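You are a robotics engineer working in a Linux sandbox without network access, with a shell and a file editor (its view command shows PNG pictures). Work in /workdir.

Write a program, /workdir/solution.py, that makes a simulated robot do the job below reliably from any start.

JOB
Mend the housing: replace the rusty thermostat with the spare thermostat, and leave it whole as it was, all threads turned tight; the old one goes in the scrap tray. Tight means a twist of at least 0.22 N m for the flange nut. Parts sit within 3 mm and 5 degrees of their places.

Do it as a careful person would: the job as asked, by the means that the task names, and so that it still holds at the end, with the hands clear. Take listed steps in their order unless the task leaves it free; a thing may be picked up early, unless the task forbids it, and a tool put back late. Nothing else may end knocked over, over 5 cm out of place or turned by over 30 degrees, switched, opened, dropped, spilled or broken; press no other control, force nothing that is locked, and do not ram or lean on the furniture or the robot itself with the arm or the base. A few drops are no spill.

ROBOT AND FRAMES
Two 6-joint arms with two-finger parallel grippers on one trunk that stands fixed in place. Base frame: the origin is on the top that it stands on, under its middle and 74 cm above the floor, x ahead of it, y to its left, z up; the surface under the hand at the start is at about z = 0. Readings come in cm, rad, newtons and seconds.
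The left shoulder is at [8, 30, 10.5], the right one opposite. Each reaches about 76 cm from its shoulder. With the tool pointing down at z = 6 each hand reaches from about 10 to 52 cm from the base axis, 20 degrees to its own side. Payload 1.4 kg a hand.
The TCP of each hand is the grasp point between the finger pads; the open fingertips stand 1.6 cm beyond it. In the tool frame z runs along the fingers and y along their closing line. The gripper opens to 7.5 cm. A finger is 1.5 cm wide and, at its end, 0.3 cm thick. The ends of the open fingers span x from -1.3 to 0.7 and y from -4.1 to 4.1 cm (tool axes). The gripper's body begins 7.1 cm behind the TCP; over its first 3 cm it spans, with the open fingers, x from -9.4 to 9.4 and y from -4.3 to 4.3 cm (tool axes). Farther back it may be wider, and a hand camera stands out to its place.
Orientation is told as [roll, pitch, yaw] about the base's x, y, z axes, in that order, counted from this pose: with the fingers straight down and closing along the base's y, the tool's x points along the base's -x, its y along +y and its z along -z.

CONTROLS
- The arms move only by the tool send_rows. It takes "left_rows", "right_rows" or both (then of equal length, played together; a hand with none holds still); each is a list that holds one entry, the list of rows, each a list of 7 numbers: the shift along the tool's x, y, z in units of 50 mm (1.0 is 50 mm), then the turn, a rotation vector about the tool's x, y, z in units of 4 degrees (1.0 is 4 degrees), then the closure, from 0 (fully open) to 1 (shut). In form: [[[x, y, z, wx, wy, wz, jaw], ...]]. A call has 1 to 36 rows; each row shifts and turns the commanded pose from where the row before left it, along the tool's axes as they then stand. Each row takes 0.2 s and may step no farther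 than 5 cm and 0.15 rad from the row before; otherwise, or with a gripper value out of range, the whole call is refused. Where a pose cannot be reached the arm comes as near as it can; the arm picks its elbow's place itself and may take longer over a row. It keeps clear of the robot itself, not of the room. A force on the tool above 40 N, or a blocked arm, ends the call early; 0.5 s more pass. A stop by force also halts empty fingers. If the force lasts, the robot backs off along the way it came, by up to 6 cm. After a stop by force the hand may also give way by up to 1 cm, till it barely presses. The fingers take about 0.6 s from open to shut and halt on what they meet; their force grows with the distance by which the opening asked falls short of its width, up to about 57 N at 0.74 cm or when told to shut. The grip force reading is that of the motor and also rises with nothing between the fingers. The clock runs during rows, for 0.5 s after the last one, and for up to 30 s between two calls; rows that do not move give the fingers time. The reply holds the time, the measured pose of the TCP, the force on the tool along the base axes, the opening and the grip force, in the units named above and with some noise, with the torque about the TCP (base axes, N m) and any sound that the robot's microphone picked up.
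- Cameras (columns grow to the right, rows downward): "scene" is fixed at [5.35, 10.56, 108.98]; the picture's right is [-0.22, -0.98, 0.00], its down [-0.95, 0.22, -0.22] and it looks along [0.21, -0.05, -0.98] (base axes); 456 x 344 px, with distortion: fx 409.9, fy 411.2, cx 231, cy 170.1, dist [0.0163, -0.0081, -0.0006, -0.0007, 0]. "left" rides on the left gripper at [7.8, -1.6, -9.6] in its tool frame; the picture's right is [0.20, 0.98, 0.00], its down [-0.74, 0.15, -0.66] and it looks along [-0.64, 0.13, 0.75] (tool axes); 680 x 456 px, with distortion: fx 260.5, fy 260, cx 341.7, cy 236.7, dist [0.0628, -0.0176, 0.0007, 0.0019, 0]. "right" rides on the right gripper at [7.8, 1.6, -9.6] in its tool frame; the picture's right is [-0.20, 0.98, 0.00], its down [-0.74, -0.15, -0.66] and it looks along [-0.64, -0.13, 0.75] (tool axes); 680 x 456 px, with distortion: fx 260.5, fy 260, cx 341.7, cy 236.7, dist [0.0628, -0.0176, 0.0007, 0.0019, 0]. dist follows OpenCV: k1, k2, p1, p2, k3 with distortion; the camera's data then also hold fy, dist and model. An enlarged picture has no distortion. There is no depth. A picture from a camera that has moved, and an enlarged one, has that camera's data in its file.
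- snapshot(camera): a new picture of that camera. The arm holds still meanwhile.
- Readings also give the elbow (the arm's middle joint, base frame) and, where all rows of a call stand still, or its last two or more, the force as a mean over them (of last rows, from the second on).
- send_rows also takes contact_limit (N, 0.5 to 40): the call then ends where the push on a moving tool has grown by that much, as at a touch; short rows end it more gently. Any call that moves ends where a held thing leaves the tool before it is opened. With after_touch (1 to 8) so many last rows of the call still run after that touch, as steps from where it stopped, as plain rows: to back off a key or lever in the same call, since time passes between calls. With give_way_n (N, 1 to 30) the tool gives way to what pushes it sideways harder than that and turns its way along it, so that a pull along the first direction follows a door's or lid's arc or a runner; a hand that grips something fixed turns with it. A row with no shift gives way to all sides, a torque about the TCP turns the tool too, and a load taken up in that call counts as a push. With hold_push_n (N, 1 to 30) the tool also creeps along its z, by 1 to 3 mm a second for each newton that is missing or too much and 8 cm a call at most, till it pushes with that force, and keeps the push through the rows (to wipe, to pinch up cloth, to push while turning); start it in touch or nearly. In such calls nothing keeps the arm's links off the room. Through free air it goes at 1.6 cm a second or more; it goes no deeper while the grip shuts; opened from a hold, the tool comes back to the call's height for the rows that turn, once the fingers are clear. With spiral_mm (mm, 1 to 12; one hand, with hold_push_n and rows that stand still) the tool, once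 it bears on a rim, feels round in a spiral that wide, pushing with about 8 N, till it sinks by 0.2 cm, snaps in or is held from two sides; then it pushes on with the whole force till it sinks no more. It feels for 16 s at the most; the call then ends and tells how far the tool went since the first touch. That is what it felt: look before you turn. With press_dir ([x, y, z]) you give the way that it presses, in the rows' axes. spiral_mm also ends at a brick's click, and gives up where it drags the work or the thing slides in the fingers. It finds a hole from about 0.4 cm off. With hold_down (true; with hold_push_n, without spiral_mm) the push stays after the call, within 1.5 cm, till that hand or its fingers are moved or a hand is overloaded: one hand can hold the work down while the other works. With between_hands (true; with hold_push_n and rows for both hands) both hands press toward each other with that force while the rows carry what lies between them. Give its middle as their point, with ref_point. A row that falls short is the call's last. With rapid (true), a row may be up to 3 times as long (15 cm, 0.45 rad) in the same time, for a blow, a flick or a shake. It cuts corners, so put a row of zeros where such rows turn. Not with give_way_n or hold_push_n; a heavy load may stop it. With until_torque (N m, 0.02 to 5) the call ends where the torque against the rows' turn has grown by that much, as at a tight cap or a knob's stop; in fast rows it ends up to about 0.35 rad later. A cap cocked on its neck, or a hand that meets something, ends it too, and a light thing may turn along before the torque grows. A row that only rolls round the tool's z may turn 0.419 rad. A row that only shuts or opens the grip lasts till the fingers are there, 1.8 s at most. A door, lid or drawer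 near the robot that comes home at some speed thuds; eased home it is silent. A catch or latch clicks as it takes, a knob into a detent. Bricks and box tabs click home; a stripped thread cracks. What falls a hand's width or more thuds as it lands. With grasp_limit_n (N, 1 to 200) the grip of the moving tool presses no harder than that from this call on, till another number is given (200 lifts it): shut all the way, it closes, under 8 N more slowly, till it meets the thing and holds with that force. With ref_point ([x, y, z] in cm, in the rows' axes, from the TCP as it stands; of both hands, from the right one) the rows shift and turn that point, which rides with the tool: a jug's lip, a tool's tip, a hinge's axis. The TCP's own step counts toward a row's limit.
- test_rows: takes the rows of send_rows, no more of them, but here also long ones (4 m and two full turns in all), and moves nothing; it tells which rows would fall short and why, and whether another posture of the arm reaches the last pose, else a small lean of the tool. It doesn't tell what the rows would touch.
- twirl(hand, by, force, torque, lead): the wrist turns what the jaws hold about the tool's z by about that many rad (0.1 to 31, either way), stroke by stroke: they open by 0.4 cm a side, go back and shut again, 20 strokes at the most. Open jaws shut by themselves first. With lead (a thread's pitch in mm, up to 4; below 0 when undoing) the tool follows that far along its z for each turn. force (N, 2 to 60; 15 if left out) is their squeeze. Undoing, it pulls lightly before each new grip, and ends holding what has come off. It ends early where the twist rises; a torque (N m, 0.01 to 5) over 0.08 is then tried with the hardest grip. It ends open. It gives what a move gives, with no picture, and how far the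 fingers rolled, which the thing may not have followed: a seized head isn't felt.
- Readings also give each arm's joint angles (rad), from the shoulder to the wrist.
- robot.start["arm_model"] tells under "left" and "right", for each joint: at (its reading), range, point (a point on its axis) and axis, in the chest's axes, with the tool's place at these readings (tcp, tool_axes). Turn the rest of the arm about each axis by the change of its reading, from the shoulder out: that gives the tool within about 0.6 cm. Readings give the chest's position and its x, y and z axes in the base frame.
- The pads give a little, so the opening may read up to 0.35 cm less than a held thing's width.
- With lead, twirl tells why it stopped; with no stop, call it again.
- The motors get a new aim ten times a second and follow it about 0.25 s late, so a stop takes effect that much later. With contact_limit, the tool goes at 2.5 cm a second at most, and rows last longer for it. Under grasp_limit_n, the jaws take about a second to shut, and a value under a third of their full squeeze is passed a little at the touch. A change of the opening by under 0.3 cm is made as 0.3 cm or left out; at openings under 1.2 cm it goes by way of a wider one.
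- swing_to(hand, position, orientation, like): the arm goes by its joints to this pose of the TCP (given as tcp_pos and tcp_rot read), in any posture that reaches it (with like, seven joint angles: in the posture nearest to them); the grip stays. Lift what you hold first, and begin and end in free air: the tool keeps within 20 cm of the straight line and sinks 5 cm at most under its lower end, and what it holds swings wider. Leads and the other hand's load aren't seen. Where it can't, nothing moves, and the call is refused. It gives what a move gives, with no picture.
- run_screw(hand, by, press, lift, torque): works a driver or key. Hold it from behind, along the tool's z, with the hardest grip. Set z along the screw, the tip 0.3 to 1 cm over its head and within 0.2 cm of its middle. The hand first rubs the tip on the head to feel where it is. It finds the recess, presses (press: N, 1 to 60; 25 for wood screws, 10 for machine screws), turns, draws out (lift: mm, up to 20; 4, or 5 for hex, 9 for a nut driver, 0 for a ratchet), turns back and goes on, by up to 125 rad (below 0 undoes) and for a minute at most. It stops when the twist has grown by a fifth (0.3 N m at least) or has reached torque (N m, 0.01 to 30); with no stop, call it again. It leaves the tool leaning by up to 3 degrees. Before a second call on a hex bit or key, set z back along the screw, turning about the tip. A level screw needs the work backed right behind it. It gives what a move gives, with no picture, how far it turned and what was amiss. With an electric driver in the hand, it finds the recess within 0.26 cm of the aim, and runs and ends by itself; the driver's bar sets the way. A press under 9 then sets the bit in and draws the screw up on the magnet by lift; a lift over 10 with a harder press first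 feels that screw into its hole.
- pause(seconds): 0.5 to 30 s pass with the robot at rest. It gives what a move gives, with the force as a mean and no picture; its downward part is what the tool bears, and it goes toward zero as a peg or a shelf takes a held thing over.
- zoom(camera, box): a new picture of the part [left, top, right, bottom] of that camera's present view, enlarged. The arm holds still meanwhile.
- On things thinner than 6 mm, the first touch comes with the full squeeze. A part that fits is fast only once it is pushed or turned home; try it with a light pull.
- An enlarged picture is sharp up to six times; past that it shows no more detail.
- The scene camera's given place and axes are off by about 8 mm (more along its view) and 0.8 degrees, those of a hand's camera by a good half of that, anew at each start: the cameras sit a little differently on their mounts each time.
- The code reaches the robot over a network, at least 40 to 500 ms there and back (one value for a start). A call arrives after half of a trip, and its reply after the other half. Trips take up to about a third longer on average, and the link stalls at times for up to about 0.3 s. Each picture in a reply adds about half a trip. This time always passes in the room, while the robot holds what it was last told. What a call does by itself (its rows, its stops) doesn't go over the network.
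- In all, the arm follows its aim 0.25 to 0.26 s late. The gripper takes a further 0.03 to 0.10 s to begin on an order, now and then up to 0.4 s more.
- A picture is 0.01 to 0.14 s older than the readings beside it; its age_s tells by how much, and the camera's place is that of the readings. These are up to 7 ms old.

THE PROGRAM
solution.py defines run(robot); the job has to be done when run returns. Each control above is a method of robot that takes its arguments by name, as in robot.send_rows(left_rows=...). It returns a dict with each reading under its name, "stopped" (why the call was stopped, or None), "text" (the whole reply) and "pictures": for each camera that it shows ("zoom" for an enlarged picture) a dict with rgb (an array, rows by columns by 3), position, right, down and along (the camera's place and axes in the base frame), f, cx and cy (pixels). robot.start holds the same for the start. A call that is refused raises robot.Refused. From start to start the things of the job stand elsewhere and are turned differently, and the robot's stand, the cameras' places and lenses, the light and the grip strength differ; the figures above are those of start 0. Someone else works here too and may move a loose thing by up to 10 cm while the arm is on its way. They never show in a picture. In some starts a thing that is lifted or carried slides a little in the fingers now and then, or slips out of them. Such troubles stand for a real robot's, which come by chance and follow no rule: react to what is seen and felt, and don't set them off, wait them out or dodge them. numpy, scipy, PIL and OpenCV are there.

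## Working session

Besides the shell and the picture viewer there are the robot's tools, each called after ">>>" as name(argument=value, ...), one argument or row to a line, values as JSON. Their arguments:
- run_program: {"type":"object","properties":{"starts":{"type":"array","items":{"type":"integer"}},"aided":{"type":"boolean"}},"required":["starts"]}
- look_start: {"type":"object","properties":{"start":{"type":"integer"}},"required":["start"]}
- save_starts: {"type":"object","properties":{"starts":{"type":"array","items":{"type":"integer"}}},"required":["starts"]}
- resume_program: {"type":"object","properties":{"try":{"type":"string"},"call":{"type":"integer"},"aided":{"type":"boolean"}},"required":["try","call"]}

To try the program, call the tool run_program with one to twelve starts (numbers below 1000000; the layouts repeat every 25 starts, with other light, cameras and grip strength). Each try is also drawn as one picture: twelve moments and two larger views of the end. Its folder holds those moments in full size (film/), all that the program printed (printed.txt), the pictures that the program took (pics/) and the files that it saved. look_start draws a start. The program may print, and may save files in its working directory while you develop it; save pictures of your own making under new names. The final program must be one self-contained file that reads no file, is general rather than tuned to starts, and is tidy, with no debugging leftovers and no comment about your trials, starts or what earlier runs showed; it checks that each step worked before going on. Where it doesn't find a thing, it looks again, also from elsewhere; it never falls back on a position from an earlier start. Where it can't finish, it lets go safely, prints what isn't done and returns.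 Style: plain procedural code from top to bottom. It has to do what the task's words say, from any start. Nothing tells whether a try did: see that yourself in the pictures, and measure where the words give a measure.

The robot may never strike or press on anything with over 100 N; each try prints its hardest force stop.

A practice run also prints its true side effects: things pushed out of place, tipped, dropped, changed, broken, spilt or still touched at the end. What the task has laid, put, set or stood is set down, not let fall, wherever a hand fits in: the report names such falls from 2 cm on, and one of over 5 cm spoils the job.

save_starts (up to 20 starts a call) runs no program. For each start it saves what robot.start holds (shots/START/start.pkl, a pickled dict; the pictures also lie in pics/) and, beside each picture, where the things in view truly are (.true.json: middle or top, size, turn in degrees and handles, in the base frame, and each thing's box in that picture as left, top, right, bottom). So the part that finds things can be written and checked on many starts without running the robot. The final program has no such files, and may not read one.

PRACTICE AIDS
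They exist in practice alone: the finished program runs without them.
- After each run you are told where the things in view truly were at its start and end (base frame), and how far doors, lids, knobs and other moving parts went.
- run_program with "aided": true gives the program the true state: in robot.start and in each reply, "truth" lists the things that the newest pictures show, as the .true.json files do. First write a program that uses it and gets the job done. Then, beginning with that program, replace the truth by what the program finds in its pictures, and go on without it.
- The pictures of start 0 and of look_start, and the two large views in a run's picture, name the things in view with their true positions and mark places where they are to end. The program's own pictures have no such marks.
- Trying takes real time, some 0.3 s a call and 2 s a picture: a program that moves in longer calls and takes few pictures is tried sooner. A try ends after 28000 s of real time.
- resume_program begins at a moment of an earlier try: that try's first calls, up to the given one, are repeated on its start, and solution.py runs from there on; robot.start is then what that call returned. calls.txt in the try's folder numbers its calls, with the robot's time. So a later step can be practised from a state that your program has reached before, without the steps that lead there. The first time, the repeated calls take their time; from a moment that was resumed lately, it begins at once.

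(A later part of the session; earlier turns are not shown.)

```bash
cd /workdir; for s in 148 131 150 154; do echo == $s; f=runs/040_start$s/log.txt; grep -c line_up $f; grep "insert \|line_up\|Trying\|twist_at_rest" $f | cut -c1-120; grep "loc right" $f | sed -n '10p;25p;45p;$p' | cut -c1-120; done; awk '/CHECK insert/{n++} n==1' runs/040_start148/log.txt | head -32 | cut -c1-150
```

```text
== 148
5
 523  945 line_up r [-0.04 -0.05 12.02] yaw 90.0 tilt 0.5 F [-1.2 -0.7 -1.9] T [ 0.03 -0.02 -0.03] w 0.93
 529  955 insert r [-0.04  0.07  8.66] yaw 90.4 tilt 0.3 F [1.6 2.  3.9] T [-0.08  0.11  0.01] w 0.93
 558  996 line_up r [ 4.6   0.01 10.47] yaw -0.3 tilt 0.5 F [ 0.5 -0.1  0.4] T [-0.02  0.    0.02] w 2.15
 564 1005 insert r [4.65 0.03 8.  ] yaw -0.2 tilt 0.8 F [0.1 1.  2.6] T [-0.07  0.1   0.  ] w 2.15
 599 1050 line_up r [ 0.04  0.03 11.92] yaw 0.1 tilt 0.0 F [-2.8 -2.7 -2.8] T [ 0.01 -0.03  0.  ] w 5.35
 605 1058 insert r [-0.01  0.03  9.7 ] yaw 0.3 tilt 0.1 F [1.3 1.1 1.5] T [-0.03  0.11  0.  ] w 5.35
 639 1105 line_up r [ 0.01  4.29 11.15] yaw 120.2 tilt 0.3 F [0.2 1.1 0.2] T [ 0.01  0.05 -0.03] w 1.2
 645 1112 insert r [-0.03  4.32 10.6 ] yaw 120.2 tilt 0.4 F [1.8 4.2 5.5] T [-0.09  0.04 -0.02] w 1.2
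 785 1456 twist_at_rest 0.242 r [0.   4.41 9.81] yaw 75.7 tilt 0.5 F [-1.9 -1.5  0.1] T [-0.05 -0.09  0.18] w 1.2
 792 1466 twist_at_rest 0.288 r [0.01 4.4  9.8 ] yaw 73.1 tilt 0.5 F [0.1 1.  0.8] T [-0.02  0.05  0.23] w 1.2
 798 1474 twist_at_rest 0.288 r [0.03 4.38 9.8 ] yaw 71.9 tilt 0.4 F [0.  0.2 0.6] T [0.04 0.05 0.26] w 1.2
 804 1482 twist_at_rest 0.28 r [0.04 4.39 9.79] yaw 70.3 tilt 0.4 F [-1.2 -1.2 -0.6] T [0.15 0.02 0.28] w 1.2
 810 1490 twist_at_rest 0.326 r [0.04 4.38 9.79] yaw 68.7 tilt 0.5 F [-1.4 -0.3 -1.3] T [0.06 0.03 0.27] w 1.2
 816 1498 twist_at_rest 0.328 r [0.04 4.4  9.79] yaw 67.3 tilt 0.6 F [-0.8  0.7  0.8] T [-0.22  0.    0.31] w 1.2
 822 1506 twist_at_rest 0.35200000000000004 r [0.04 4.37 9.8 ] yaw 66.0 tilt 0.5 F [1.4 1.3 0.1] T [-0.21 -0.04  0.35] w
 854 1550 line_up r [ 0.31 -4.42 11.19] yaw -28.1 tilt 0.4 F [ 0.5  1.4 -2.9] T [ 0.02 -0.07 -0.03] w 1.2
 860 1557 insert r [ 0.25 -4.44 10.7 ] yaw -28.4 tilt 0.3 F [ 1.8 -0.2  5.4] T [-0.01  0.09  0.05] w 1.2
 998 1890 twist_at_rest 0.182 r [ 0.05 -4.55  9.81] yaw -70.3 tilt 0.3 F [-1.4  0.2 -0.5] T [ 0.01 -0.08  0.18] w 1.2
1005 1900 twist_at_rest 0.244 r [ 0.05 -4.52  9.85] yaw -72.9 tilt 0.2 F [ 2.7 -0.2  1.3] T [ 0.   -0.02  0.22] w 1.2
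1013 1911 twist_at_rest 0.28600000000000003 r [ 0.03 -4.52  9.81] yaw -77.3 tilt 0.4 F [ 0.3 -0.3  0.7] T [-0.01 -0.08  
1019 1919 twist_at_rest 0.296 r [ 0.05 -4.54  9.81] yaw -78.8 tilt 0.4 F [ 0.  -0.8  1.1] T [ 0.02 -0.04  0.27] w 1.2
1026 1928 twist_at_rest 0.338 r [-0.   -4.52  9.82] yaw -81.4 tilt 0.4 F [ 1.6 -0.8  1.3] T [-0.02 -0.03  0.28] w 1.2
1032 1936 twist_at_rest 0.318 r [ 0.02 -4.55  9.82] yaw -83.0 tilt 0.4 F [ 2.  -0.6  0.3] T [ 0.01 -0.04  0.28] w 1.2
1038 1944 twist_at_rest 0.338 r [ 0.04 -4.58  9.83] yaw -84.3 tilt 0.4 F [3.5 0.1 1.4] T [-0.02  0.11  0.34] w 1.2
1044 1952 twist_at_rest 0.366 r [ 0.02 -4.58  9.81] yaw -85.9 tilt 0.5 F [1.3 0.2 0.5] T [-0.04 -0.04  0.35] w 1.23
 162  297   loc right True f47 m0.78 [-0.02  0.01 -0.03] [0.1 0.  0.1] bias [ 0.03  0.05 -0.  ]
 412  788   loc right True f98 m0.69 [0.03 0.01 0.02] [ 0.1 -0.  -0. ] bias [ 0.06  0.07 -0.  ]
 601 1054   loc right True f180 m0.71 [-0.06 -0.01 -0.01] [-0.2  0.1 -0. ] bias [ 0.07  0.07 -0.  ]
1060 1976   loc right True f271 m0.73 [-0.03 -0.06 -0.02] [-0.1 -0.  -0.2] bias [ 0.05  0.09 -0.01]
== 131
5
 538  866 line_up r [ 0.04 -0.01 12.16] yaw 90.2 tilt 0.6 F [ 2.8  2.1 -0.8] T [0.   0.04 0.05] w 0.93
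 544  875 insert r [-0.01  0.05  8.75] yaw 90.2 tilt 1.0 F [1.2 1.4 1.7] T [-0.06  0.12  0.  ] w 0.93
 585  920 line_up r [ 4.44  0.05 10.34] yaw 0.0 tilt 0.1 F [-0.6 -0.1 -0.2] T [ 0.01  0.04 -0.02] w 2.15
 591  928 insert r [ 4.36 -0.05  7.78] yaw 0.3 tilt 0.8 F [1.8 1.3 2.4] T [-0.1   0.1  -0.04] w 2.15
 625  966 line_up r [ 0.08  0.04 11.9 ] yaw -0.2 tilt 0.2 F [-2.1 -1.  -3. ] T [-0.02 -0.01  0.03] w 5.34
 631  974 insert r [ 0.01 -0.04  9.61] yaw -0.3 tilt 0.5 F [2.2 0.9 3.4] T [ 0.04 -0.06  0.  ] w 5.34
 661 1011 line_up r [-0.05  4.51 10.9 ] yaw 120.3 tilt 0.7 F [ 0.1  1.2 -0.1] T [-0.05  0.02 -0.02] w 1.22
 667 1017 insert r [-0.03  4.46 10.38] yaw 120.2 tilt 0.6 F [2.  1.  1.9] T [-0.02  0.1   0.  ] w 1.22
 806 1328 twist_at_rest 0.20400000000000001 r [0.01 4.38 9.73] yaw 78.3 tilt 0.4 F [-1.6 -2.  -0.2] T [ 0.03 -0.05  0.21
 813 1337 twist_at_rest 0.248 r [0.01 4.37 9.73] yaw 75.7 tilt 0.3 F [-2.2 -1.7 -0.4] T [-0.07 -0.06  0.23] w 1.19
 820 1345 twist_at_rest 0.258 r [0.02 4.37 9.74] yaw 72.7 tilt 0.3 F [-2.6 -1.1 -0.3] T [-0.05 -0.03  0.23] w 1.19
 827 1353 twist_at_rest 0.276 r [0.03 4.37 9.74] yaw 70.3 tilt 0.4 F [-1.7 -2.3  0. ] T [0.07 0.07 0.25] w 1.22
 833 1360 twist_at_rest 0.308 r [0.03 4.36 9.74] yaw 68.6 tilt 0.3 F [-1.8 -1.7 -1. ] T [-0.03 -0.03  0.28] w 1.22
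 839 1367 twist_at_rest 0.324 r [0.06 4.39 9.73] yaw 67.3 tilt 0.3 F [0.5 0.6 0.3] T [-0.06  0.04  0.29] w 1.22
 845 1374 twist_at_rest 0.33599999999999997 r [0.06 4.39 9.74] yaw 65.9 tilt 0.2 F [ 0.1 -0.8  0.2] T [-0.15  0.06  0.31
 851 1381 twist_at_rest 0.34800000000000003 r [0.04 4.36 9.75] yaw 64.5 tilt 0.4 F [-2.6 -1.1 -0.2] T [ 0.08 -0.14  0.36
 885 1419 line_up r [ 0.09 -4.36 10.96] yaw -34.3 tilt 0.3 F [-0.2  0.1  0.8] T [-0.03  0.03 -0.02] w 1.22
 891 1425 insert r [ 0.09 -4.37 10.36] yaw -34.2 tilt 0.4 F [5.5 1.  2.4] T [0.05 0.17 0.03] w 1.22
1031 1750 twist_at_rest 0.21000000000000002 r [ 0.05 -4.52  9.67] yaw -76.2 tilt 0.2 F [0.7 0.4 0.1] T [-0.06 -0.02  0.2
1039 1760 twist_at_rest 0.23399999999999999 r [ 0.04 -4.52  9.67] yaw -80.6 tilt 0.2 F [ 1.3 -0.4  1. ] T [ 0.   -0.07  
1046 1768 twist_at_rest 0.294 r [-0.01 -4.52  9.69] yaw -83.3 tilt 0.3 F [ 1.5 -0.6  0.8] T [ 0.06 -0.1   0.24] w 1.19
1052 1775 twist_at_rest 0.274 r [-0.02 -4.51  9.69] yaw -84.7 tilt 0.3 F [ 0.7 -1.   0.4] T [ 0.01 -0.11  0.24] w 1.19
1058 1782 twist_at_rest 0.306 r [-0.04 -4.51  9.68] yaw -86.1 tilt 0.3 F [-0.5  0.  -0.4] T [ 0.04 -0.13  0.27] w 1.22
1064 1789 twist_at_rest 0.32 r [-0.03 -4.52  9.68] yaw -87.6 tilt 0.3 F [ 1.1 -0.4  0.5] T [-0.01  0.01  0.27] w 1.22
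1070 1796 twist_at_rest 0.352 r [-0.04 -4.52  9.68] yaw -88.9 tilt 0.2 F [ 0.3 -1.4 -0.2] T [-0.01 -0.15  0.31] w 1.22
 165  274   loc right True f50 m0.80 [0.04 0.02 0.01] [-0.   0.   0.1] bias [0.04 0.05 0.  ]
 420  714   loc right True f97 m0.65 [-0.03 -0.02 -0.01] [-0.   0.2  0.1] bias [0.09 0.07 0.  ]
 587  924   loc right True f172 m0.74 [-0.02  0.02 -0.04] [-0.1  0.1  0.1] bias [0.08 0.08 0.01]
1086 1817   loc right True f288 m0.71 [-0.   -0.1   0.03] [-0.1  0.1 -0.2] bias [0.07 0.07 0.01]
== 150
6
 557  915 line_up r [-0.04  0.04 12.14] yaw 90.2 tilt 0.3 F [-0.9  0.1 -2.2] T [ 0.03 -0.03  0.03] w 0.93
 563  925 insert r [-0.04  0.12  8.67] yaw 90.3 tilt 0.5 F [5.1 4.4 2.6] T [-0.05  0.09  0.07] w 0.93
 608  976 line_up r [ 4.53 -0.02 10.44] yaw 0.3 tilt 0.4 F [2.9 1.  0.8] T [-0.05 -0.04 -0.04] w 2.16
 621  989 line_up r [ 4.43 -0.08 10.44] yaw -0.4 tilt 7.2 F [-1.6 -0.8 -1.4] T [ 0.03 -0.05 -0.02] w 2.16
 627  997 insert r [ 4.45 -0.08  7.85] yaw -0.7 tilt 7.9 F [0.4 1.5 2.6] T [-0.01  0.04  0.02] w 2.16
 659 1035 line_up r [-0.07 -0.08 11.87] yaw -0.3 tilt 0.1 F [-4.5 -4.2 -4.6] T [-0.03 -0.01  0.04] w 5.34
 665 1043 insert r [-0.14  0.06  9.63] yaw -0.2 tilt 0.1 F [3.8 1.7 4.9] T [-0.13  0.12  0.  ] w 5.34
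 695 1081 line_up r [-0.1   4.51 11.01] yaw 119.6 tilt 0.5 F [-1.3 -1.6 -0.7] T [ 0.03 -0.05 -0.02] w 1.2
 701 1087 insert r [-0.12  4.52 10.49] yaw 119.6 tilt 0.4 F [-0.5 -1.4  1.6] T [0.11 0.02 0.  ] w 1.2
 839 1406 twist_at_rest 0.22399999999999998 r [0.04 4.5  9.79] yaw 77.8 tilt 0.4 F [-1.9 -0.7 -0.3] T [0.04 0.09 0.22] w
 848 1417 twist_at_rest 0.264 r [0.07 4.46 9.78] yaw 72.4 tilt 0.5 F [-1.6 -1.4 -0.3] T [-0.05 -0.03  0.25] w 1.2
 854 1424 twist_at_rest 0.312 r [0.07 4.47 9.78] yaw 71.4 tilt 0.3 F [ 0.   0.8 -0.2] T [-0.12  0.03  0.3 ] w 1.2
 860 1432 twist_at_rest 0.318 r [0.05 4.5  9.77] yaw 69.9 tilt 0.3 F [-1.5 -1.   0.2] T [-0.05  0.01  0.28] w 1.2
 866 1440 twist_at_rest 0.33399999999999996 r [0.06 4.5  9.78] yaw 68.4 tilt 0.4 F [ 0.  -0.8  0. ] T [-0.04  0.08  0.31
 872 1447 twist_at_rest 0.336 r [0.06 4.5  9.78] yaw 67.0 tilt 0.4 F [-1.7 -0.7  0.7] T [-0.03  0.03  0.32] w 1.2
 878 1454 twist_at_rest 0.34 r [0.06 4.5  9.78] yaw 65.8 tilt 0.5 F [-1.6 -0.8  0. ] T [-0.03  0.    0.31] w 1.2
 884 1462 twist_at_rest 0.35400000000000004 r [0.07 4.45 9.81] yaw 64.1 tilt 0.3 F [-0.5 -0.6 -1.4] T [-0.03  0.02  0.34
 919 1503 line_up r [ 0.11 -4.44 10.92] yaw -38.4 tilt 0.2 F [5.9 3.  2.2] T [-0.02  0.05 -0.07] w 1.2
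 925 1510 insert r [ 0.12 -4.4  10.52] yaw -38.2 tilt 0.6 F [-1.4 -2.7  1.7] T [ 0.06  0.02 -0.05] w 1.2
1065 1828 twist_at_rest 0.244 r [ 0.   -4.39  9.68] yaw -82.0 tilt 0.1 F [ 1.7 -1.1  0.1] T [ 0.04 -0.05  0.23] w 1.2
1072 1836 twist_at_rest 0.27799999999999997 r [ 0.02 -4.44  9.65] yaw -85.0 tilt 0.1 F [ 2.2 -0.3  0.9] T [ 0.03 -0.12  
1078 1844 twist_at_rest 0.27 r [ 0.03 -4.47  9.66] yaw -86.2 tilt 0.1 F [ 0.9  0.2 -1.1] T [ 0.03 -0.09  0.25] w 1.2
1084 1851 twist_at_rest 0.278 r [-0.02 -4.38  9.65] yaw -87.7 tilt 0.2 F [ 1.8 -0.4  0.1] T [ 0.07 -0.08  0.28] w 1.2
1090 1859 twist_at_rest 0.296 r [-0.01 -4.38  9.67] yaw -89.0 tilt 0.2 F [ 1.5  0.4 -0.4] T [ 0.01 -0.08  0.27] w 1.2
1096 1866 twist_at_rest 0.312 r [-0.01 -4.43  9.67] yaw -90.6 tilt 0.2 F [ 0.3  0.4 -0.3] T [-0.05 -0.11  0.3 ] w 1.2
1102 1874 twist_at_rest 0.35000000000000003 r [ 0.02 -4.5   9.66] yaw -92.3 tilt 0.4 F [ 1.4 -0.2 -1. ] T [ 0.   -0.07  
 162  277   loc right True f46 m0.85 [-0.07  0.07 -0.01] [-0.1 -0.   0.3] bias [-0.01  0.05  0.  ]
 416  737   loc right True f93 m0.74 [-0.03 -0.02 -0.01] [0.  0.  0.1] bias [-0.02  0.1   0.01]
 623  993   loc right True f173 m0.88 [-0.16 -0.03 -0.05] [-0.1  0.3  0.1] bias [-0.03  0.12  0.01]
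1118 1894   loc right True f283 m0.77 [-0.04 -0.11  0.  ] [-0.1  0.2  0.1] bias [-0.02  0.1   0.01]
== 154
5
 592  865 line_up r [ 0.01 -0.04 12.12] yaw 90.1 tilt 0.5 F [-0.4 -1.  -1.5] T [0.04 0.01 0.04] w 0.94
 598  872 insert r [-0.   -0.1   8.75] yaw 90.0 tilt 0.5 F [0.8 2.1 4.1] T [-0.14  0.    0.03] w 0.94
 627  903 line_up r [ 4.52 -0.06 10.4 ] yaw -0.2 tilt 0.1 F [ 0.6 -0.4  0.6] T [-0.01 -0.02 -0.02] w 2.16
 633  910 insert r [4.52 0.04 7.89] yaw 0.1 tilt 0.3 F [1.9 0.8 1.8] T [-0.07  0.02 -0.02] w 2.16
 678  952 line_up r [ 0.09  0.05 11.83] yaw 0.2 tilt 0.3 F [ 0.4 -0.6 -2.4] T [-0.04 -0.02 -0.01] w 5.33
 684  959 insert r [0.08 0.   9.64] yaw 0.2 tilt 0.3 F [4.  1.5 1.6] T [ 0.02  0.09 -0.02] w 5.33
 719  998 line_up r [-0.14  4.52 10.91] yaw 120.0 tilt 0.5 F [ 0.1 -0.6 -0.8] T [ 0.05  0.01 -0.02] w 1.22
 725 1003 insert r [-0.14  4.52 10.46] yaw 120.1 tilt 0.7 F [-0.3 -0.4  1.4] T [0.11 0.09 0.01] w 1.22
 865 1299 twist_at_rest 0.22800000000000004 r [0.04 4.51 9.86] yaw 77.9 tilt 0.0 F [-1.8  0.5  0.5] T [0.03 0.   0.25] w
 872 1306 twist_at_rest 0.256 r [0.04 4.5  9.85] yaw 75.0 tilt 0.3 F [-1.2  1.  -0.6] T [-0.11 -0.16  0.23] w 1.19
 879 1314 twist_at_rest 0.266 r [0.07 4.5  9.84] yaw 72.2 tilt 0.2 F [-1.5 -1.   0.6] T [-0.07 -0.02  0.27] w 1.19
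 885 1320 twist_at_rest 0.28200000000000003 r [0.08 4.51 9.83] yaw 71.2 tilt 0.0 F [-0.2  0.9  0.1] T [-0.15 -0.02  0.26
 891 1327 twist_at_rest 0.298 r [0.06 4.51 9.84] yaw 69.7 tilt 0.1 F [-1.   0.5  0.2] T [-0.1   0.    0.31] w 1.19
 897 1333 twist_at_rest 0.342 r [0.07 4.51 9.84] yaw 68.2 tilt 0.1 F [-1.5 -1.7  0.3] T [ 0.08 -0.09  0.33] w 1.22
 929 1367 line_up r [ 0.22 -4.42 10.99] yaw -41.8 tilt 0.1 F [-3.4 -1.4 -2.2] T [ 0.   -0.04 -0.06] w 1.19
 935 1372 insert r [ 0.12 -4.41 10.52] yaw -42.1 tilt 0.3 F [-0.3 -1.7  1.9] T [0.11 0.11 0.08] w 1.19
1071 1662 twist_at_rest 0.192 r [-0.02 -4.45  9.75] yaw -81.7 tilt 0.1 F [ 1.4 -0.4  0.2] T [ 0.02 -0.01  0.17] w 1.19
1080 1672 twist_at_rest 0.254 r [-0.02 -4.48  9.72] yaw -87.0 tilt 0.2 F [ 2.2 -1.1  1.2] T [ 0.02 -0.07  0.23] w 1.19
1086 1678 twist_at_rest 0.276 r [-0.   -4.47  9.73] yaw -88.5 tilt 0.2 F [ 3.1 -1.2  1.5] T [ 0.06 -0.1   0.27] w 1.19
1092 1685 twist_at_rest 0.258 r [-0.01 -4.49  9.71] yaw -89.9 tilt 0.3 F [ 1.6 -0.4  1. ] T [ 0.03 -0.04  0.23] w 1.19
1098 1691 twist_at_rest 0.292 r [-0.03 -4.48  9.72] yaw -91.4 tilt 0.2 F [2.6 0.3 0. ] T [ 0.05 -0.06  0.27] w 1.19
1104 1698 twist_at_rest 0.296 r [-0.04 -4.46  9.74] yaw -92.7 tilt 0.3 F [ 2.6 -1.1  0.8] T [-0.01 -0.09  0.27] w 1.22
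1110 1704 twist_at_rest 0.314 r [-0.05 -4.46  9.73] yaw -94.1 tilt 0.5 F [ 1.1 -1.5  0.9] T [ 0.04 -0.06  0.32] w 1.22
1117 1712 twist_at_rest 0.368 r [-0.02 -4.48  9.7 ] yaw -96.9 tilt 0.7 F [ 1.2 -0.4  1.3] T [ 0.02 -0.01  0.35] w 1.22
 166  253   loc right True f52 m0.84 [ 0.    0.05 -0.  ] [-0. -0.  0.] bias [-0.01  0.06  0.  ]
 429  688   loc right True f108 m0.78 [-0.   -0.05 -0.  ] [-0.1  0.2 -0. ] bias [-0.02  0.11  0.  ]
 629  906   loc right True f177 m0.82 [-0.04  0.01  0.  ] [-0.1  0.1  0. ] bias [-0.01  0.11  0.  ]
1133 1732   loc right True f291 m0.76 [-0.08 -0.05 -0.02] [-0.1  0.3 -0.1] bias [-0.03  0.1   0.01]
 513  932 CHECK insert
 515  939 travel r [-0.13  0.02 12.4 ] yaw 90.2 tilt 0.4 F [-2.9 -2.8 -2.6] T [ 0.   -0.04 -0.02] w 0.93
 516  939   loc right True f141 m0.74 [-0.    0.06 -0.05] [ 0.2 -0.1  0.2] bias [ 0.06  0.07 -0.  ]
 517  939   meas spare thermostat True f142 m0.72 [ 0.01 -0.03  0.02] [-0.2 -0.1  0.1] -> [-0.12  0.07  7.17] yaw 90.3 tilt 0.3
 521  945 move r [-0.02 -0.04 12.03] yaw 89.9 tilt 0.5 F [-1.2 -0.7 -1.9] T [ 0.03 -0.02 -0.03] w 0.93
 522  945   loc right True f143 m0.75 [-0.03 -0.01 -0.03] [ 0. -0.  0.] bias [ 0.07  0.07 -0.  ]
 523  945   meas spare thermostat True f144 m0.74 [0.   0.   0.01] [ 0.  0. -0.] -> [-0.05 -0.04  6.83] yaw 89.9 tilt 0.1
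 523  945 line_up r [-0.04 -0.05 12.02] yaw 90.0 tilt 0.5 F [-1.2 -0.7 -1.9] T [ 0.03 -0.02 -0.03] w 0.93
 525  949   loc right True f145 m0.76 [-0.05 -0.03 -0.03] [-0.1 -0.   0. ] bias [ 0.07  0.07 -0.  ]
 526  949   meas spare thermostat True f146 m0.73 [-0.  0. -0.] [0.  0.  0.1] -> [-0.09  0.06  5.69] yaw 90.3 tilt 0.0
 528  955   loc right True f147 m0.77 [-0.02  0.01  0.02] [-0.  -0.   0.1] bias [ 0.07  0.07 -0.  ]
 529  955   meas spare thermostat True f148 m0.84 [-0.01 -0.01 -0.02] [-0.3  0.2  0.1] -> [-0.02  0.09  3.45] yaw 90.5 tilt 0.2
 529  955 insert r [-0.04  0.07  8.66] yaw 90.4 tilt 0.3 F [1.6 2.  3.9] T [-0.08  0.11  0.01] w 0.93
 531  960 let_go r [-0.14  0.05 10.77] yaw 90.9 tilt 0.3 F [-0.8 -1.2 -1.6] T [ 0.01  0.   -0.03] w 2.42
 532  960   loc right True f149 m0.77 [ 0.08 -0.03 -0.06] [ 0.1 -0.2 -0.2] bias [ 0.07  0.07 -0.  ]
 533  960   meas spare thermostat True f150 m0.76 [-0.01 -0.02 -0.02] [-0.5  0.3  0.1] -> [-0.03  0.07  3.43] yaw 90.6 tilt 0.7
 533  960 CHECK STEP bring ('gasket',)
 533  960 plan gasket right tool [ -3.57 -20.04   2.65] yaw -0.1 tilt 0.9 goal [ 29.05 -10.45   6.6 ] -2 True 0.2s
 533  960 CHECK pick
 536  969 travel r [ -3.59 -20.     7.17] yaw -0.1 tilt 1.0 F [-0.7  1.  -0.2] T [ 0.03  0.   -0.01] w 3.42
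 537  969   meas gasket True f151 m0.77 [-0.11  0.02 -0.01] [0.2 0.2 0. ] -> [ -8.19 -20.04   1.31] yaw -0.1 tilt 0.9
 540  974 move r [ -3.69 -20.     4.09] yaw 0.1 tilt 1.0 F [ 2.6 -1.4 -1.9] T [0.07 0.02 0.08] w 3.42
 541  974   meas gasket True f152 m0.76 [-0.01  0.04  0.03] [0.1 0.  0.1] -> [ -8.2  -20.     1.34] yaw 0.0 tilt 0.8
 546  980 move r [ -3.7  -20.01   2.66] yaw -0.0 tilt 1.0 F [-1.2  0.1 -0.3] T [ 0.    0.02 -0.01] w 3.42
 547  980   meas gasket True f153 m0.74 [ 0.   -0.03 -0.02] [ 0.1 -0.1  0. ] -> [ -8.2  -20.04   1.32] yaw 0.0 tilt 0.7
 548  982 move r [ -3.64 -19.98   2.63] yaw 0.0 tilt 0.7 F [ 2.1 -0.4 -0.1] T [-0.01  0.04  0.05] w 3.42
 550  986 move r [ -3.55 -19.97   3.65] yaw 0.3 tilt 0.6 F [ 2.2  0.  -2.1] T [ 0.01 -0.06 -0.01] w 2.15
 551  986   meas gasket True f154 m0.74 [ 0.04  0.01 -0.06] [ 0.  -0.   0.4] -> [ -8.09 -20.04   2.28] yaw 0.5 tilt 0.6
 551  986 pick r [ -3.49 -19.98   3.63] yaw 0.3 tilt 0.6 F [ 2.2  0.  -2.1] T [ 0.01 -0.06 -0.01] w 2.15
 551  986 plan gasket right tool [ -3.49 -19.98   3.63] yaw 0.3 tilt 0.6 goal [ 29.05 -10.45   6.6 ] -2 True 0.0s
```

```bash
cd /workdir && cat src/*.py > solution.py && python3 -m py_compile solution.py && cp solution.py keep/v041.py && diff keep/v038.py solution.py; awk 'length>120' solution.py | wc -l
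```

```text
548c548
<                 drag=np.zeros(6), sag=np.zeros(6))
---
>                 drag=np.zeros(6), sag=np.zeros(6), first_axes=read_pose(start, name)[:3, :3], bias=np.zeros(3))
829a830,833
>     """An enlarged picture, whose camera data tell where the arm has come to rest.
> 
>     Those data and the tool's readings differ by a constant bias, which shows once the hand has turned.
>     """
831c835,838
<     set_reading(hand, camera_pose(view) @ inv(hand['given_mount']))
---
>     read = camera_pose(view) @ inv(hand['given_mount'])
>     turned = np.eye(3) - read[:3, :3] @ hand['first_axes'].T
>     hand['bias'] = hand['bias'] + .1 * turned.T @ ((hand['read'] - read)[:3, 3] - turned @ hand['bias'])
>     set_reading(hand, frame(turned @ hand['bias']) @ read)
0
```

>>> run_program(
  starts=[161,162,163,164,165,166,167,168,169,170,171,172],
)

```text
start 161: the program ran to its end; ended at 1733 s after 1130 calls; force stops 0; side effects: none; picture: runs/041_start161/film.png
truly, at the start (base frame, cm): spare thermostat middle [18.6, -8.7, 2.5], turned -7.0 degrees; green gasket middle [34.0, -11.0, 6.8], turned -90.0 degrees; outlet elbow middle [35.1, -11.0, 10.9], turned -90.0 degrees; flange nut middle [34.0, -6.7, 8.2], turned -90.0 degrees; flange nut middle [34.0, -15.3, 8.2], turned -90.0 degrees; scrap top [29.4, 22.7, 0.4], turned -82.0 degrees; scrap tray middle [29.4, 22.7, 1.1], turned -82.0 degrees; bench spanner middle [47.8, 15.1, 1.4], turned -109.0 degrees; spanner rest middle [47.8, 15.1, 0.6], turned -109.0 degrees; thermostat holder middle [29.0, 7.0, 1.7], turned -90.0 degrees; leaflet middle [67.6, -21.1, 13.3], turned -90.0 degrees
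truly, at the end (base frame, cm): green gasket middle [34.1, -11.1, 6.8], turned -90.0 degrees; outlet elbow middle [35.1, -11.0, 10.9], turned -90.0 degrees; flange nut middle [34.0, -6.7, 8.2], turned 42.0 degrees; flange nut middle [34.0, -15.3, 8.2], turned -58.0 degrees; rusty thermostat middle [30.0, 22.5, 2.9], turned -23.0 degrees; scrap top [29.4, 22.7, 0.4], turned -82.0 degrees; gasket rest middle [26.0, -31.0, 0.6], turned -90.0 degrees; scrap tray middle [29.4, 22.7, 1.1], turned -82.0 degrees; bench spanner middle [47.8, 15.1, 1.4], turned -109.0 degrees; spanner rest middle [47.8, 15.1, 0.6], turned -109.0 degrees; thermostat holder middle [29.0, 7.0, 1.7], turned -90.0 degrees; leaflet middle [67.6, -21.1, 13.3], turned -90.0 degrees
The thermostat is replaced and both nuts are tight.

start 162: the program ran to its end; ended at 1856 s after 1086 calls; force stops 0; side effects: none; picture: runs/041_start162/film.png
truly, at the start (base frame, cm): spare thermostat middle [19.6, -6.7, 2.5], turned -113.0 degrees; green gasket middle [34.0, -11.0, 6.8], turned -90.0 degrees; outlet elbow middle [35.1, -11.0, 10.9], turned -90.0 degrees; flange nut middle [34.0, -6.7, 8.2], turned -90.0 degrees; flange nut middle [34.0, -15.3, 8.2], turned -90.0 degrees; scrap top [28.0, 20.3, 0.4], turned -106.0 degrees; scrap tray middle [28.0, 20.3, 1.1], turned -106.0 degrees; spanner rest middle [42.4, 10.3, 0.6], turned -71.0 degrees; bench spanner middle [42.4, 10.3, 1.4], turned -71.0 degrees; thermostat holder middle [29.0, 7.0, 1.7], turned -90.0 degrees; leaflet middle [66.4, -4.7, 13.3], turned -82.0 degrees
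truly, at the end (base frame, cm): green gasket middle [33.9, -11.1, 6.8], turned -90.0 degrees; outlet elbow middle [35.1, -11.0, 10.9], turned -90.0 degrees; flange nut middle [34.0, -6.7, 8.2], turned 38.0 degrees; flange nut middle [34.0, -15.3, 8.2], turned -54.0 degrees; rusty thermostat middle [28.5, 20.0, 2.9], turned -27.0 degrees; scrap top [28.0, 20.3, 0.4], turned -106.0 degrees; gasket rest middle [26.0, -31.0, 0.6], turned -90.0 degrees; scrap tray middle [28.0, 20.3, 1.1], turned -106.0 degrees; thermostat holder middle [29.0, 7.0, 1.7], turned -90.0 degrees; spanner rest middle [42.4, 10.3, 0.6], turned -71.0 degrees; bench spanner middle [42.4, 10.3, 1.4], turned -71.0 degrees
The thermostat is replaced and both nuts are tight.

start 163: the program ran to its end; ended at 238 s after 123 calls; force stops 0; side effects: none; picture: runs/041_start163/film.png
truly, at the start (base frame, cm): spare thermostat middle [19.7, -20.1, 2.5], turned 65.0 degrees; green gasket middle [29.0, -16.0, 6.8], turned -90.0 degrees; outlet elbow middle [30.1, -16.0, 10.9], turned -90.0 degrees; flange nut middle [29.0, -11.7, 8.2], turned -90.0 degrees; flange nut middle [29.0, -20.3, 8.2], turned -90.0 degrees; scrap top [22.5, 21.0, 0.4], turned -120.0 degrees; spanner rest middle [35.6, 13.2, 0.6], turned -76.0 degrees; bench spanner middle [35.6, 13.2, 1.4], turned -76.0 degrees; scrap tray middle [22.5, 21.0, 1.1], turned -120.0 degrees; gasket rest middle [21.0, -36.0, 0.6], turned -90.0 degrees; leaflet middle [52.2, -4.4, 13.3], turned -85.0 degrees; thermostat holder middle [24.0, 2.0, 1.7], turned -90.0 degrees
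truly, at the end (base frame, cm): spare thermostat middle [19.7, -20.1, 2.5], turned 65.0 degrees; green gasket middle [29.0, -16.0, 6.8], turned -90.0 degrees; outlet elbow middle [30.1, -16.0, 10.9], turned -90.0 degrees; flange nut middle [29.0, -20.3, 8.2], turned -90.0 degrees; gasket rest middle [21.0, -36.0, 0.6], turned -90.0 degrees; thermostat holder middle [24.0, 2.0, 1.7], turned -90.0 degrees; bench spanner middle [35.6, 13.2, 1.4], turned -76.0 degrees; spanner rest middle [35.6, 13.2, 0.6], turned -76.0 degrees; leaflet middle [52.2, -4.4, 13.3], turned -85.0 degrees; scrap tray middle [22.5, 21.0, 1.1], turned -120.0 degrees
Trying again: the left hand has no clear way
Trying again: the left hand has no clear way
Trying again: the left hand has no clear way
Trying again: the left hand has no clear way
Trying again: the left hand has no clear way
Trying again: the left hand has no clear way
Trying again: the left hand has no clear way
Trying again: the left hand has no clear way
Trying again: the left hand has no clear way
Trying again: the left hand has no clear way
Trying again: the left hand has no clear way
Trying again: the left hand can't reach that far
Stopping: it went wrong too often. Not done: find the housing and the parts; take off the right nut; take off the left nut; take off the elbow; lay the gasket on its rest; put the old thermostat in the tray; fit the spare thermostat; fit the gasket; fit the elbow; fit and tighten the left nut; fit and tighten the right nut; check that both nuts have stayed tight.
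While clearing away: the left hand has no clear way.

start 164: the program ran to its end; ended at 1781 s after 1181 calls; force stops 0; side effects: none; picture: runs/041_start164/film.png
truly, at the start (base frame, cm): spare thermostat middle [21.8, -2.7, 2.5], turned -167.0 degrees; green gasket middle [34.0, -11.0, 6.8], turned -90.0 degrees; outlet elbow middle [35.1, -11.0, 10.9], turned -90.0 degrees; flange nut middle [34.0, -6.7, 8.2], turned -90.0 degrees; flange nut middle [34.0, -15.3, 8.2], turned -90.0 degrees; scrap top [26.3, 21.0, 0.4], turned -108.0 degrees; gasket rest middle [26.0, -31.0, 0.6], turned -90.0 degrees; scrap tray middle [26.3, 21.0, 1.1], turned -108.0 degrees; leaflet middle [59.9, -24.7, 13.3], turned -101.0 degrees; bench spanner middle [47.0, 11.9, 1.4], turned -127.0 degrees; spanner rest middle [47.0, 11.9, 0.6], turned -127.0 degrees; thermostat holder middle [29.0, 7.0, 1.7], turned -90.0 degrees
truly, at the end (base frame, cm): green gasket middle [34.0, -10.9, 6.8], turned -90.0 degrees; outlet elbow middle [35.0, -11.0, 10.9], turned -90.0 degrees; flange nut middle [34.0, -6.7, 8.2], turned 39.0 degrees; flange nut middle [34.0, -15.3, 8.2], turned -56.0 degrees; rusty thermostat middle [27.9, 22.1, 2.9], turned -49.0 degrees; scrap top [26.3, 21.0, 0.4], turned -108.0 degrees; gasket rest middle [26.0, -31.0, 0.6], turned -90.0 degrees; scrap tray middle [26.3, 21.0, 1.1], turned -108.0 degrees; thermostat holder middle [29.0, 7.0, 1.7], turned -90.0 degrees; bench spanner middle [47.0, 11.9, 1.4], turned -127.0 degrees; spanner rest middle [47.0, 11.9, 0.6], turned -127.0 degrees; leaflet middle [59.9, -24.7, 13.3], turned -101.0 degrees
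Trying again: the tray isn't where it was
Trying again: the right hand was stopped: stopped in row 6 (right hand): the held thing left the tool; the commanded pose is now the measured one
The thermostat is replaced and both nuts are tight.

start 165: the program ran to its end; ended at 1686 s after 1128 calls; force stops 0; side effects: none; picture: runs/041_start165/film.png
truly, at the start (base frame, cm): spare thermostat middle [20.9, -5.8, 2.5], turned -22.0 degrees; green gasket middle [34.0, -1.0, 6.8], turned -90.0 degrees; outlet elbow middle [35.1, -1.0, 10.9], turned -90.0 degrees; flange nut middle [34.0, 3.3, 8.2], turned -90.0 degrees; flange nut middle [34.0, -5.3, 8.2], turned -90.0 degrees; scrap top [30.6, 37.4, 0.4], turned -110.0 degrees; bench spanner middle [44.5, 25.3, 1.4], turned -97.0 degrees; spanner rest middle [44.5, 25.3, 0.6], turned -97.0 degrees; scrap tray middle [30.6, 37.4, 1.1], turned -110.0 degrees; thermostat holder middle [29.0, 17.0, 1.7], turned -90.0 degrees; leaflet middle [66.2, 5.7, 13.3], turned -94.0 degrees
truly, at the end (base frame, cm): green gasket middle [34.1, -1.0, 6.8], turned -90.0 degrees; outlet elbow middle [35.1, -1.0, 10.9], turned -91.0 degrees; flange nut middle [34.0, 3.3, 8.2], turned -8.0 degrees; rusty thermostat middle [30.9, 37.4, 2.9], turned 10.0 degrees; scrap top [30.6, 37.4, 0.4], turned -110.0 degrees; scrap tray middle [30.6, 37.4, 1.1], turned -110.0 degrees; gasket rest middle [26.0, -21.0, 0.6], turned -90.0 degrees; thermostat holder middle [29.0, 17.0, 1.7], turned -90.0 degrees; bench spanner middle [44.5, 25.3, 1.4], turned -97.0 degrees; spanner rest middle [44.5, 25.3, 0.6], turned -97.0 degrees
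The thermostat is replaced and both nuts are tight.

start 166: the program ran to its end; ended at 2194 s after 1364 calls; force stops 0; side effects: none; picture: runs/041_start166/film.png
truly, at the start (base frame, cm): spare thermostat middle [13.2, -15.8, 2.5], turned -141.0 degrees; green gasket middle [34.0, -21.0, 6.8], turned -90.0 degrees; outlet elbow middle [35.1, -21.0, 10.9], turned -90.0 degrees; flange nut middle [34.0, -16.7, 8.2], turned -90.0 degrees; flange nut middle [34.0, -25.3, 8.2], turned -90.0 degrees; scrap top [30.9, 16.7, 0.4], turned -99.0 degrees; leaflet middle [56.8, -30.0, 13.3], turned -103.0 degrees; scrap tray middle [30.9, 16.7, 1.1], turned -99.0 degrees; gasket rest middle [26.0, -41.0, 0.6], turned -90.0 degrees; spanner rest middle [43.5, 6.3, 0.6], turned -96.0 degrees; bench spanner middle [43.5, 6.3, 1.4], turned -96.0 degrees; thermostat holder middle [29.0, -3.0, 1.7], turned -90.0 degrees
truly, at the end (base frame, cm): green gasket middle [34.0, -21.0, 6.8], turned -91.0 degrees; outlet elbow middle [35.1, -20.9, 10.9], turned -90.0 degrees; flange nut middle [34.0, -16.7, 8.2], turned 37.0 degrees; flange nut middle [34.0, -25.3, 8.2], turned 167.0 degrees; rusty thermostat middle [30.8, 14.9, 2.9], turned 2.0 degrees; scrap top [30.9, 16.7, 0.4], turned -99.0 degrees; gasket rest middle [26.0, -41.0, 0.6], turned -90.0 degrees; leaflet middle [56.8, -30.0, 13.3], turned -103.0 degrees; scrap tray middle [30.9, 16.7, 1.1], turned -99.0 degrees; thermostat holder middle [29.0, -3.0, 1.7], turned -90.0 degrees; spanner rest middle [43.5, 6.3, 0.6], turned -96.0 degrees; bench spanner middle [43.5, 6.3, 1.4], turned -96.0 degrees
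Trying again: the spare thermostat isn't where it was
Trying again: the fingers don't get round the spare thermostat
Trying again: the fingers don't get round the spare thermostat
Trying again: the right hand has no clear way
Trying again: the fingers don't get round the spare thermostat
Trying again: the right hand has no clear way
Trying again: the fingers don't get round the spare thermostat
Trying again: the spare thermostat didn't stay where it was put
The thermostat is replaced and both nuts are tight.

start 167: the program ran to its end; ended at 1990 s after 1364 calls; force stops 0; side effects: none; picture: runs/041_start167/film.png
truly, at the start (base frame, cm): spare thermostat middle [20.2, -18.4, 2.5], turned -81.0 degrees; green gasket middle [34.0, -16.0, 6.8], turned -90.0 degrees; outlet elbow middle [35.1, -16.0, 10.9], turned -90.0 degrees; flange nut middle [34.0, -20.3, 8.2], turned -90.0 degrees; scrap top [15.4, 12.6, 0.4], turned -74.0 degrees; gasket rest middle [26.0, -36.0, 0.6], turned -90.0 degrees; leaflet middle [61.0, -24.3, 13.3], turned -97.0 degrees; spanner rest middle [44.7, 8.9, 0.6], turned -62.0 degrees; bench spanner middle [44.7, 8.9, 1.4], turned -62.0 degrees; thermostat holder middle [29.0, 2.0, 1.7], turned -90.0 degrees; scrap tray middle [15.4, 12.6, 1.1], turned -74.0 degrees
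truly, at the end (base frame, cm): green gasket middle [34.0, -16.0, 6.8], turned -90.0 degrees; outlet elbow middle [35.0, -16.0, 10.9], turned -90.0 degrees; flange nut middle [34.0, -11.7, 8.2], turned -19.0 degrees; flange nut middle [34.0, -20.3, 8.2], turned -62.0 degrees; rusty thermostat middle [15.4, 12.5, 2.9], turned -154.0 degrees; scrap top [15.4, 12.6, 0.4], turned -74.0 degrees; gasket rest middle [26.0, -36.0, 0.6], turned -90.0 degrees; scrap tray middle [15.4, 12.6, 1.1], turned -74.0 degrees; leaflet middle [61.0, -24.3, 13.3], turned -97.0 degrees; spanner rest middle [44.7, 8.9, 0.6], turned -62.0 degrees; bench spanner middle [44.7, 8.9, 1.4], turned -62.0 degrees; thermostat holder middle [29.0, 2.0, 1.7], turned -90.0 degrees
Trying again: the right hand was stopped: stopped in row 13 (right hand): the held thing left the tool; the commanded pose is now the measured one
Trying again: the gasket rest isn't where it was
Trying again: the gasket rest isn't where it was
Trying again: the gasket rest isn't where it was
Trying again: the gasket rest isn't where it was
The thermostat is replaced and both nuts are tight.

start 168: the program ran to its end; ended at 2242 s after 1177 calls; force stops 0; side effects: none; picture: runs/041_start168/film.png
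truly, at the start (base frame, cm): spare thermostat middle [17.8, 9.1, 2.5], turned 90.0 degrees; green gasket middle [34.0, -1.0, 6.8], turned -90.0 degrees; outlet elbow middle [35.1, -1.0, 10.9], turned -90.0 degrees; flange nut middle [34.0, 3.3, 8.2], turned -90.0 degrees; flange nut middle [34.0, -5.3, 8.2], turned -90.0 degrees; bench spanner middle [41.2, 21.3, 1.4], turned -88.0 degrees; spanner rest middle [41.2, 21.3, 0.6], turned -88.0 degrees; scrap tray middle [28.7, 36.5, 1.1], turned -57.0 degrees; thermostat holder middle [29.0, 17.0, 1.7], turned -90.0 degrees; gasket rest middle [26.0, -21.0, 0.6], turned -90.0 degrees; leaflet middle [59.8, -10.5, 13.3], turned -80.0 degrees
truly, at the end (base frame, cm): green gasket middle [34.0, -1.0, 6.8], turned -90.0 degrees; outlet elbow middle [35.1, -1.0, 10.9], turned -91.0 degrees; flange nut middle [34.0, 3.3, 8.2], turned -70.0 degrees; flange nut middle [34.0, -5.3, 8.2], turned -41.0 degrees; rusty thermostat middle [29.1, 36.4, 2.9], turned 2.0 degrees; scrap tray middle [28.7, 36.5, 1.1], turned -57.0 degrees; gasket rest middle [26.0, -21.0, 0.6], turned -90.0 degrees; thermostat holder middle [29.0, 17.0, 1.7], turned -90.0 degrees; bench spanner middle [41.2, 21.3, 1.4], turned -88.0 degrees; spanner rest middle [41.2, 21.3, 0.6], turned -88.0 degrees; leaflet middle [59.8, -10.5, 13.3], turned -80.0 degrees
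Trying again: the right hand was stopped: stopped (right hand): the held thing left the tool; the commanded pose is now the measured one
Trying again: the left nut isn't where it was
The thermostat is replaced and both nuts are tight.

start 169: the program ran to its end; ended at 1802 s after 1086 calls; force stops 0; side effects: none; picture: runs/041_start169/film.png
truly, at the start (base frame, cm): spare thermostat middle [19.3, 4.7, 2.5], turned 87.0 degrees; green gasket middle [34.0, -6.0, 6.8], turned -90.0 degrees; outlet elbow middle [35.1, -6.0, 10.9], turned -90.0 degrees; scrap top [31.0, 25.0, 0.4], turned -96.0 degrees; scrap tray middle [31.0, 25.0, 1.1], turned -96.0 degrees; bench spanner middle [43.1, 19.5, 1.4], turned -101.0 degrees; spanner rest middle [43.1, 19.5, 0.6], turned -101.0 degrees; gasket rest middle [26.0, -26.0, 0.6], turned -90.0 degrees; thermostat holder middle [29.0, 12.0, 1.7], turned -90.0 degrees; leaflet middle [62.8, -14.5, 13.3], turned -75.0 degrees
truly, at the end (base frame, cm): green gasket middle [34.0, -6.1, 6.8], turned -90.0 degrees; outlet elbow middle [35.1, -6.0, 10.9], turned -91.0 degrees; flange nut middle [34.0, -1.7, 8.2], turned 136.0 degrees; rusty thermostat middle [30.9, 25.1, 2.9], turned -16.0 degrees; scrap top [31.0, 25.0, 0.4], turned -96.0 degrees; scrap tray middle [31.0, 25.0, 1.1], turned -96.0 degrees; gasket rest middle [26.0, -26.0, 0.6], turned -90.0 degrees; bench spanner middle [43.1, 19.5, 1.4], turned -101.0 degrees; spanner rest middle [43.1, 19.5, 0.6], turned -101.0 degrees; thermostat holder middle [29.0, 12.0, 1.7], turned -90.0 degrees; leaflet middle [62.8, -14.5, 13.3], turned -75.0 degrees
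The thermostat is replaced and both nuts are tight.

start 170: the program ran to its end; ended at 1115 s after 826 calls; force stops 0; side effects: none; picture: runs/041_start170/film.png
truly, at the start (base frame, cm): spare thermostat middle [20.6, -13.1, 2.5], turned 18.0 degrees; green gasket middle [34.0, -16.0, 6.8], turned -90.0 degrees; outlet elbow middle [35.1, -16.0, 10.9], turned -90.0 degrees; flange nut middle [34.0, -11.7, 8.2], turned -90.0 degrees; flange nut middle [34.0, -20.3, 8.2], turned -90.0 degrees; scrap top [15.1, 7.1, 0.4], turned -60.0 degrees; spanner rest middle [41.0, 6.5, 0.6], turned -86.0 degrees; bench spanner middle [41.0, 6.5, 1.4], turned -86.0 degrees; thermostat holder middle [29.0, 2.0, 1.7], turned -90.0 degrees; leaflet middle [65.3, -5.0, 13.3], turned -75.0 degrees; scrap tray middle [15.1, 7.1, 1.1], turned -60.0 degrees
truly, at the end (base frame, cm): spare thermostat middle [34.0, -16.1, 6.0], turned 90.0 degrees; green gasket middle [37.1, -46.8, 0.2], turned 123.0 degrees; outlet elbow middle [37.2, -31.9, 4.0], turned -94.0 degrees; rusty thermostat middle [14.9, 7.1, 2.9], turned -99.0 degrees; scrap top [15.1, 7.1, 0.4], turned -60.0 degrees; gasket rest middle [26.0, -36.0, 0.6], turned -90.0 degrees; scrap tray middle [15.1, 7.1, 1.1], turned -60.0 degrees; thermostat holder middle [29.0, 2.0, 1.7], turned -90.0 degrees; spanner rest middle [41.0, 6.5, 0.6], turned -86.0 degrees; bench spanner middle [41.0, 6.5, 1.4], turned -86.0 degrees
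Trying again: the right hand was stopped: stopped in row 8 (right hand): the held thing left the tool; the commanded pose is now the measured one
Trying again: the right hand was stopped: stopped in row 3 (right hand): the held thing left the tool; the commanded pose is now the measured one
Trying again: the right hand was stopped: stopped in row 9 (right hand): the held thing left the tool; the commanded pose is now the measured one
Trying again: the gasket doesn't go into its place
Stopping: no place for the gasket is within reach. Not done: fit the gasket; fit the elbow; fit and tighten the left nut; fit and tighten the right nut; check that both nuts have stayed tight.

start 171: the program ran to its end; ended at 1615 s after 1075 calls; force stops 0; side effects: none; picture: runs/041_start171/film.png
truly, at the start (base frame, cm): spare thermostat middle [22.4, -14.2, 2.5], turned -96.0 degrees; green gasket middle [34.0, -11.0, 6.8], turned -90.0 degrees; outlet elbow middle [35.1, -11.0, 10.9], turned -90.0 degrees; flange nut middle [34.0, -6.7, 8.2], turned -90.0 degrees; flange nut middle [34.0, -15.3, 8.2], turned -90.0 degrees; scrap tray middle [29.1, 21.9, 1.1], turned -62.0 degrees; bench spanner middle [41.8, 16.8, 1.4], turned -93.0 degrees; spanner rest middle [41.8, 16.8, 0.6], turned -93.0 degrees; gasket rest middle [26.0, -31.0, 0.6], turned -90.0 degrees; thermostat holder middle [29.0, 7.0, 1.7], turned -90.0 degrees; leaflet middle [63.9, -11.7, 13.3], turned -72.0 degrees
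truly, at the end (base frame, cm): green gasket middle [34.0, -11.0, 6.8], turned -90.0 degrees; outlet elbow middle [35.1, -11.0, 10.9], turned -91.0 degrees; flange nut middle [34.0, -6.7, 8.2], turned 38.0 degrees; flange nut middle [34.0, -15.3, 8.2], turned -57.0 degrees; gasket rest middle [26.0, -31.0, 0.6], turned -90.0 degrees; scrap tray middle [29.1, 21.9, 1.1], turned -62.0 degrees; bench spanner middle [41.8, 16.8, 1.4], turned -93.0 degrees; spanner rest middle [41.8, 16.8, 0.6], turned -93.0 degrees; thermostat holder middle [29.0, 7.0, 1.7], turned -90.0 degrees
The thermostat is replaced and both nuts are tight.

start 172: the program ran to its end; ended at 1745 s after 1146 calls; force stops 0; side effects: none; picture: runs/041_start172/film.png
truly, at the start (base frame, cm): spare thermostat middle [22.3, -1.8, 2.5], turned -13.0 degrees; green gasket middle [34.0, -1.0, 6.8], turned -90.0 degrees; outlet elbow middle [35.1, -1.0, 10.9], turned -90.0 degrees; flange nut middle [34.0, 3.3, 8.2], turned -90.0 degrees; flange nut middle [34.0, -5.3, 8.2], turned -90.0 degrees; scrap top [31.1, 31.8, 0.4], turned -97.0 degrees; scrap tray middle [31.1, 31.8, 1.1], turned -97.0 degrees; bench spanner middle [43.6, 21.0, 1.4], turned -89.0 degrees; spanner rest middle [43.6, 21.0, 0.6], turned -89.0 degrees; thermostat holder middle [29.0, 17.0, 1.7], turned -90.0 degrees; gasket rest middle [26.0, -21.0, 0.6], turned -90.0 degrees; leaflet middle [59.7, 5.6, 13.3], turned -96.0 degrees
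truly, at the end (base frame, cm): green gasket middle [34.0, -1.0, 6.8], turned -90.0 degrees; outlet elbow middle [35.1, -0.9, 10.9], turned -90.0 degrees; flange nut middle [34.0, 3.3, 8.2], turned 1.0 degrees; flange nut middle [34.0, -5.3, 8.2], turned -34.0 degrees; rusty thermostat middle [31.1, 31.8, 2.9], turned 3.0 degrees; scrap top [31.1, 31.8, 0.4], turned -97.0 degrees; scrap tray middle [31.1, 31.8, 1.1], turned -97.0 degrees; gasket rest middle [26.0, -21.0, 0.6], turned -90.0 degrees; thermostat holder middle [29.0, 17.0, 1.7], turned -90.0 degrees; bench spanner middle [43.6, 21.0, 1.4], turned -89.0 degrees; spanner rest middle [43.6, 21.0, 0.6], turned -89.0 degrees
The thermostat is replaced and both nuts are tight.
```

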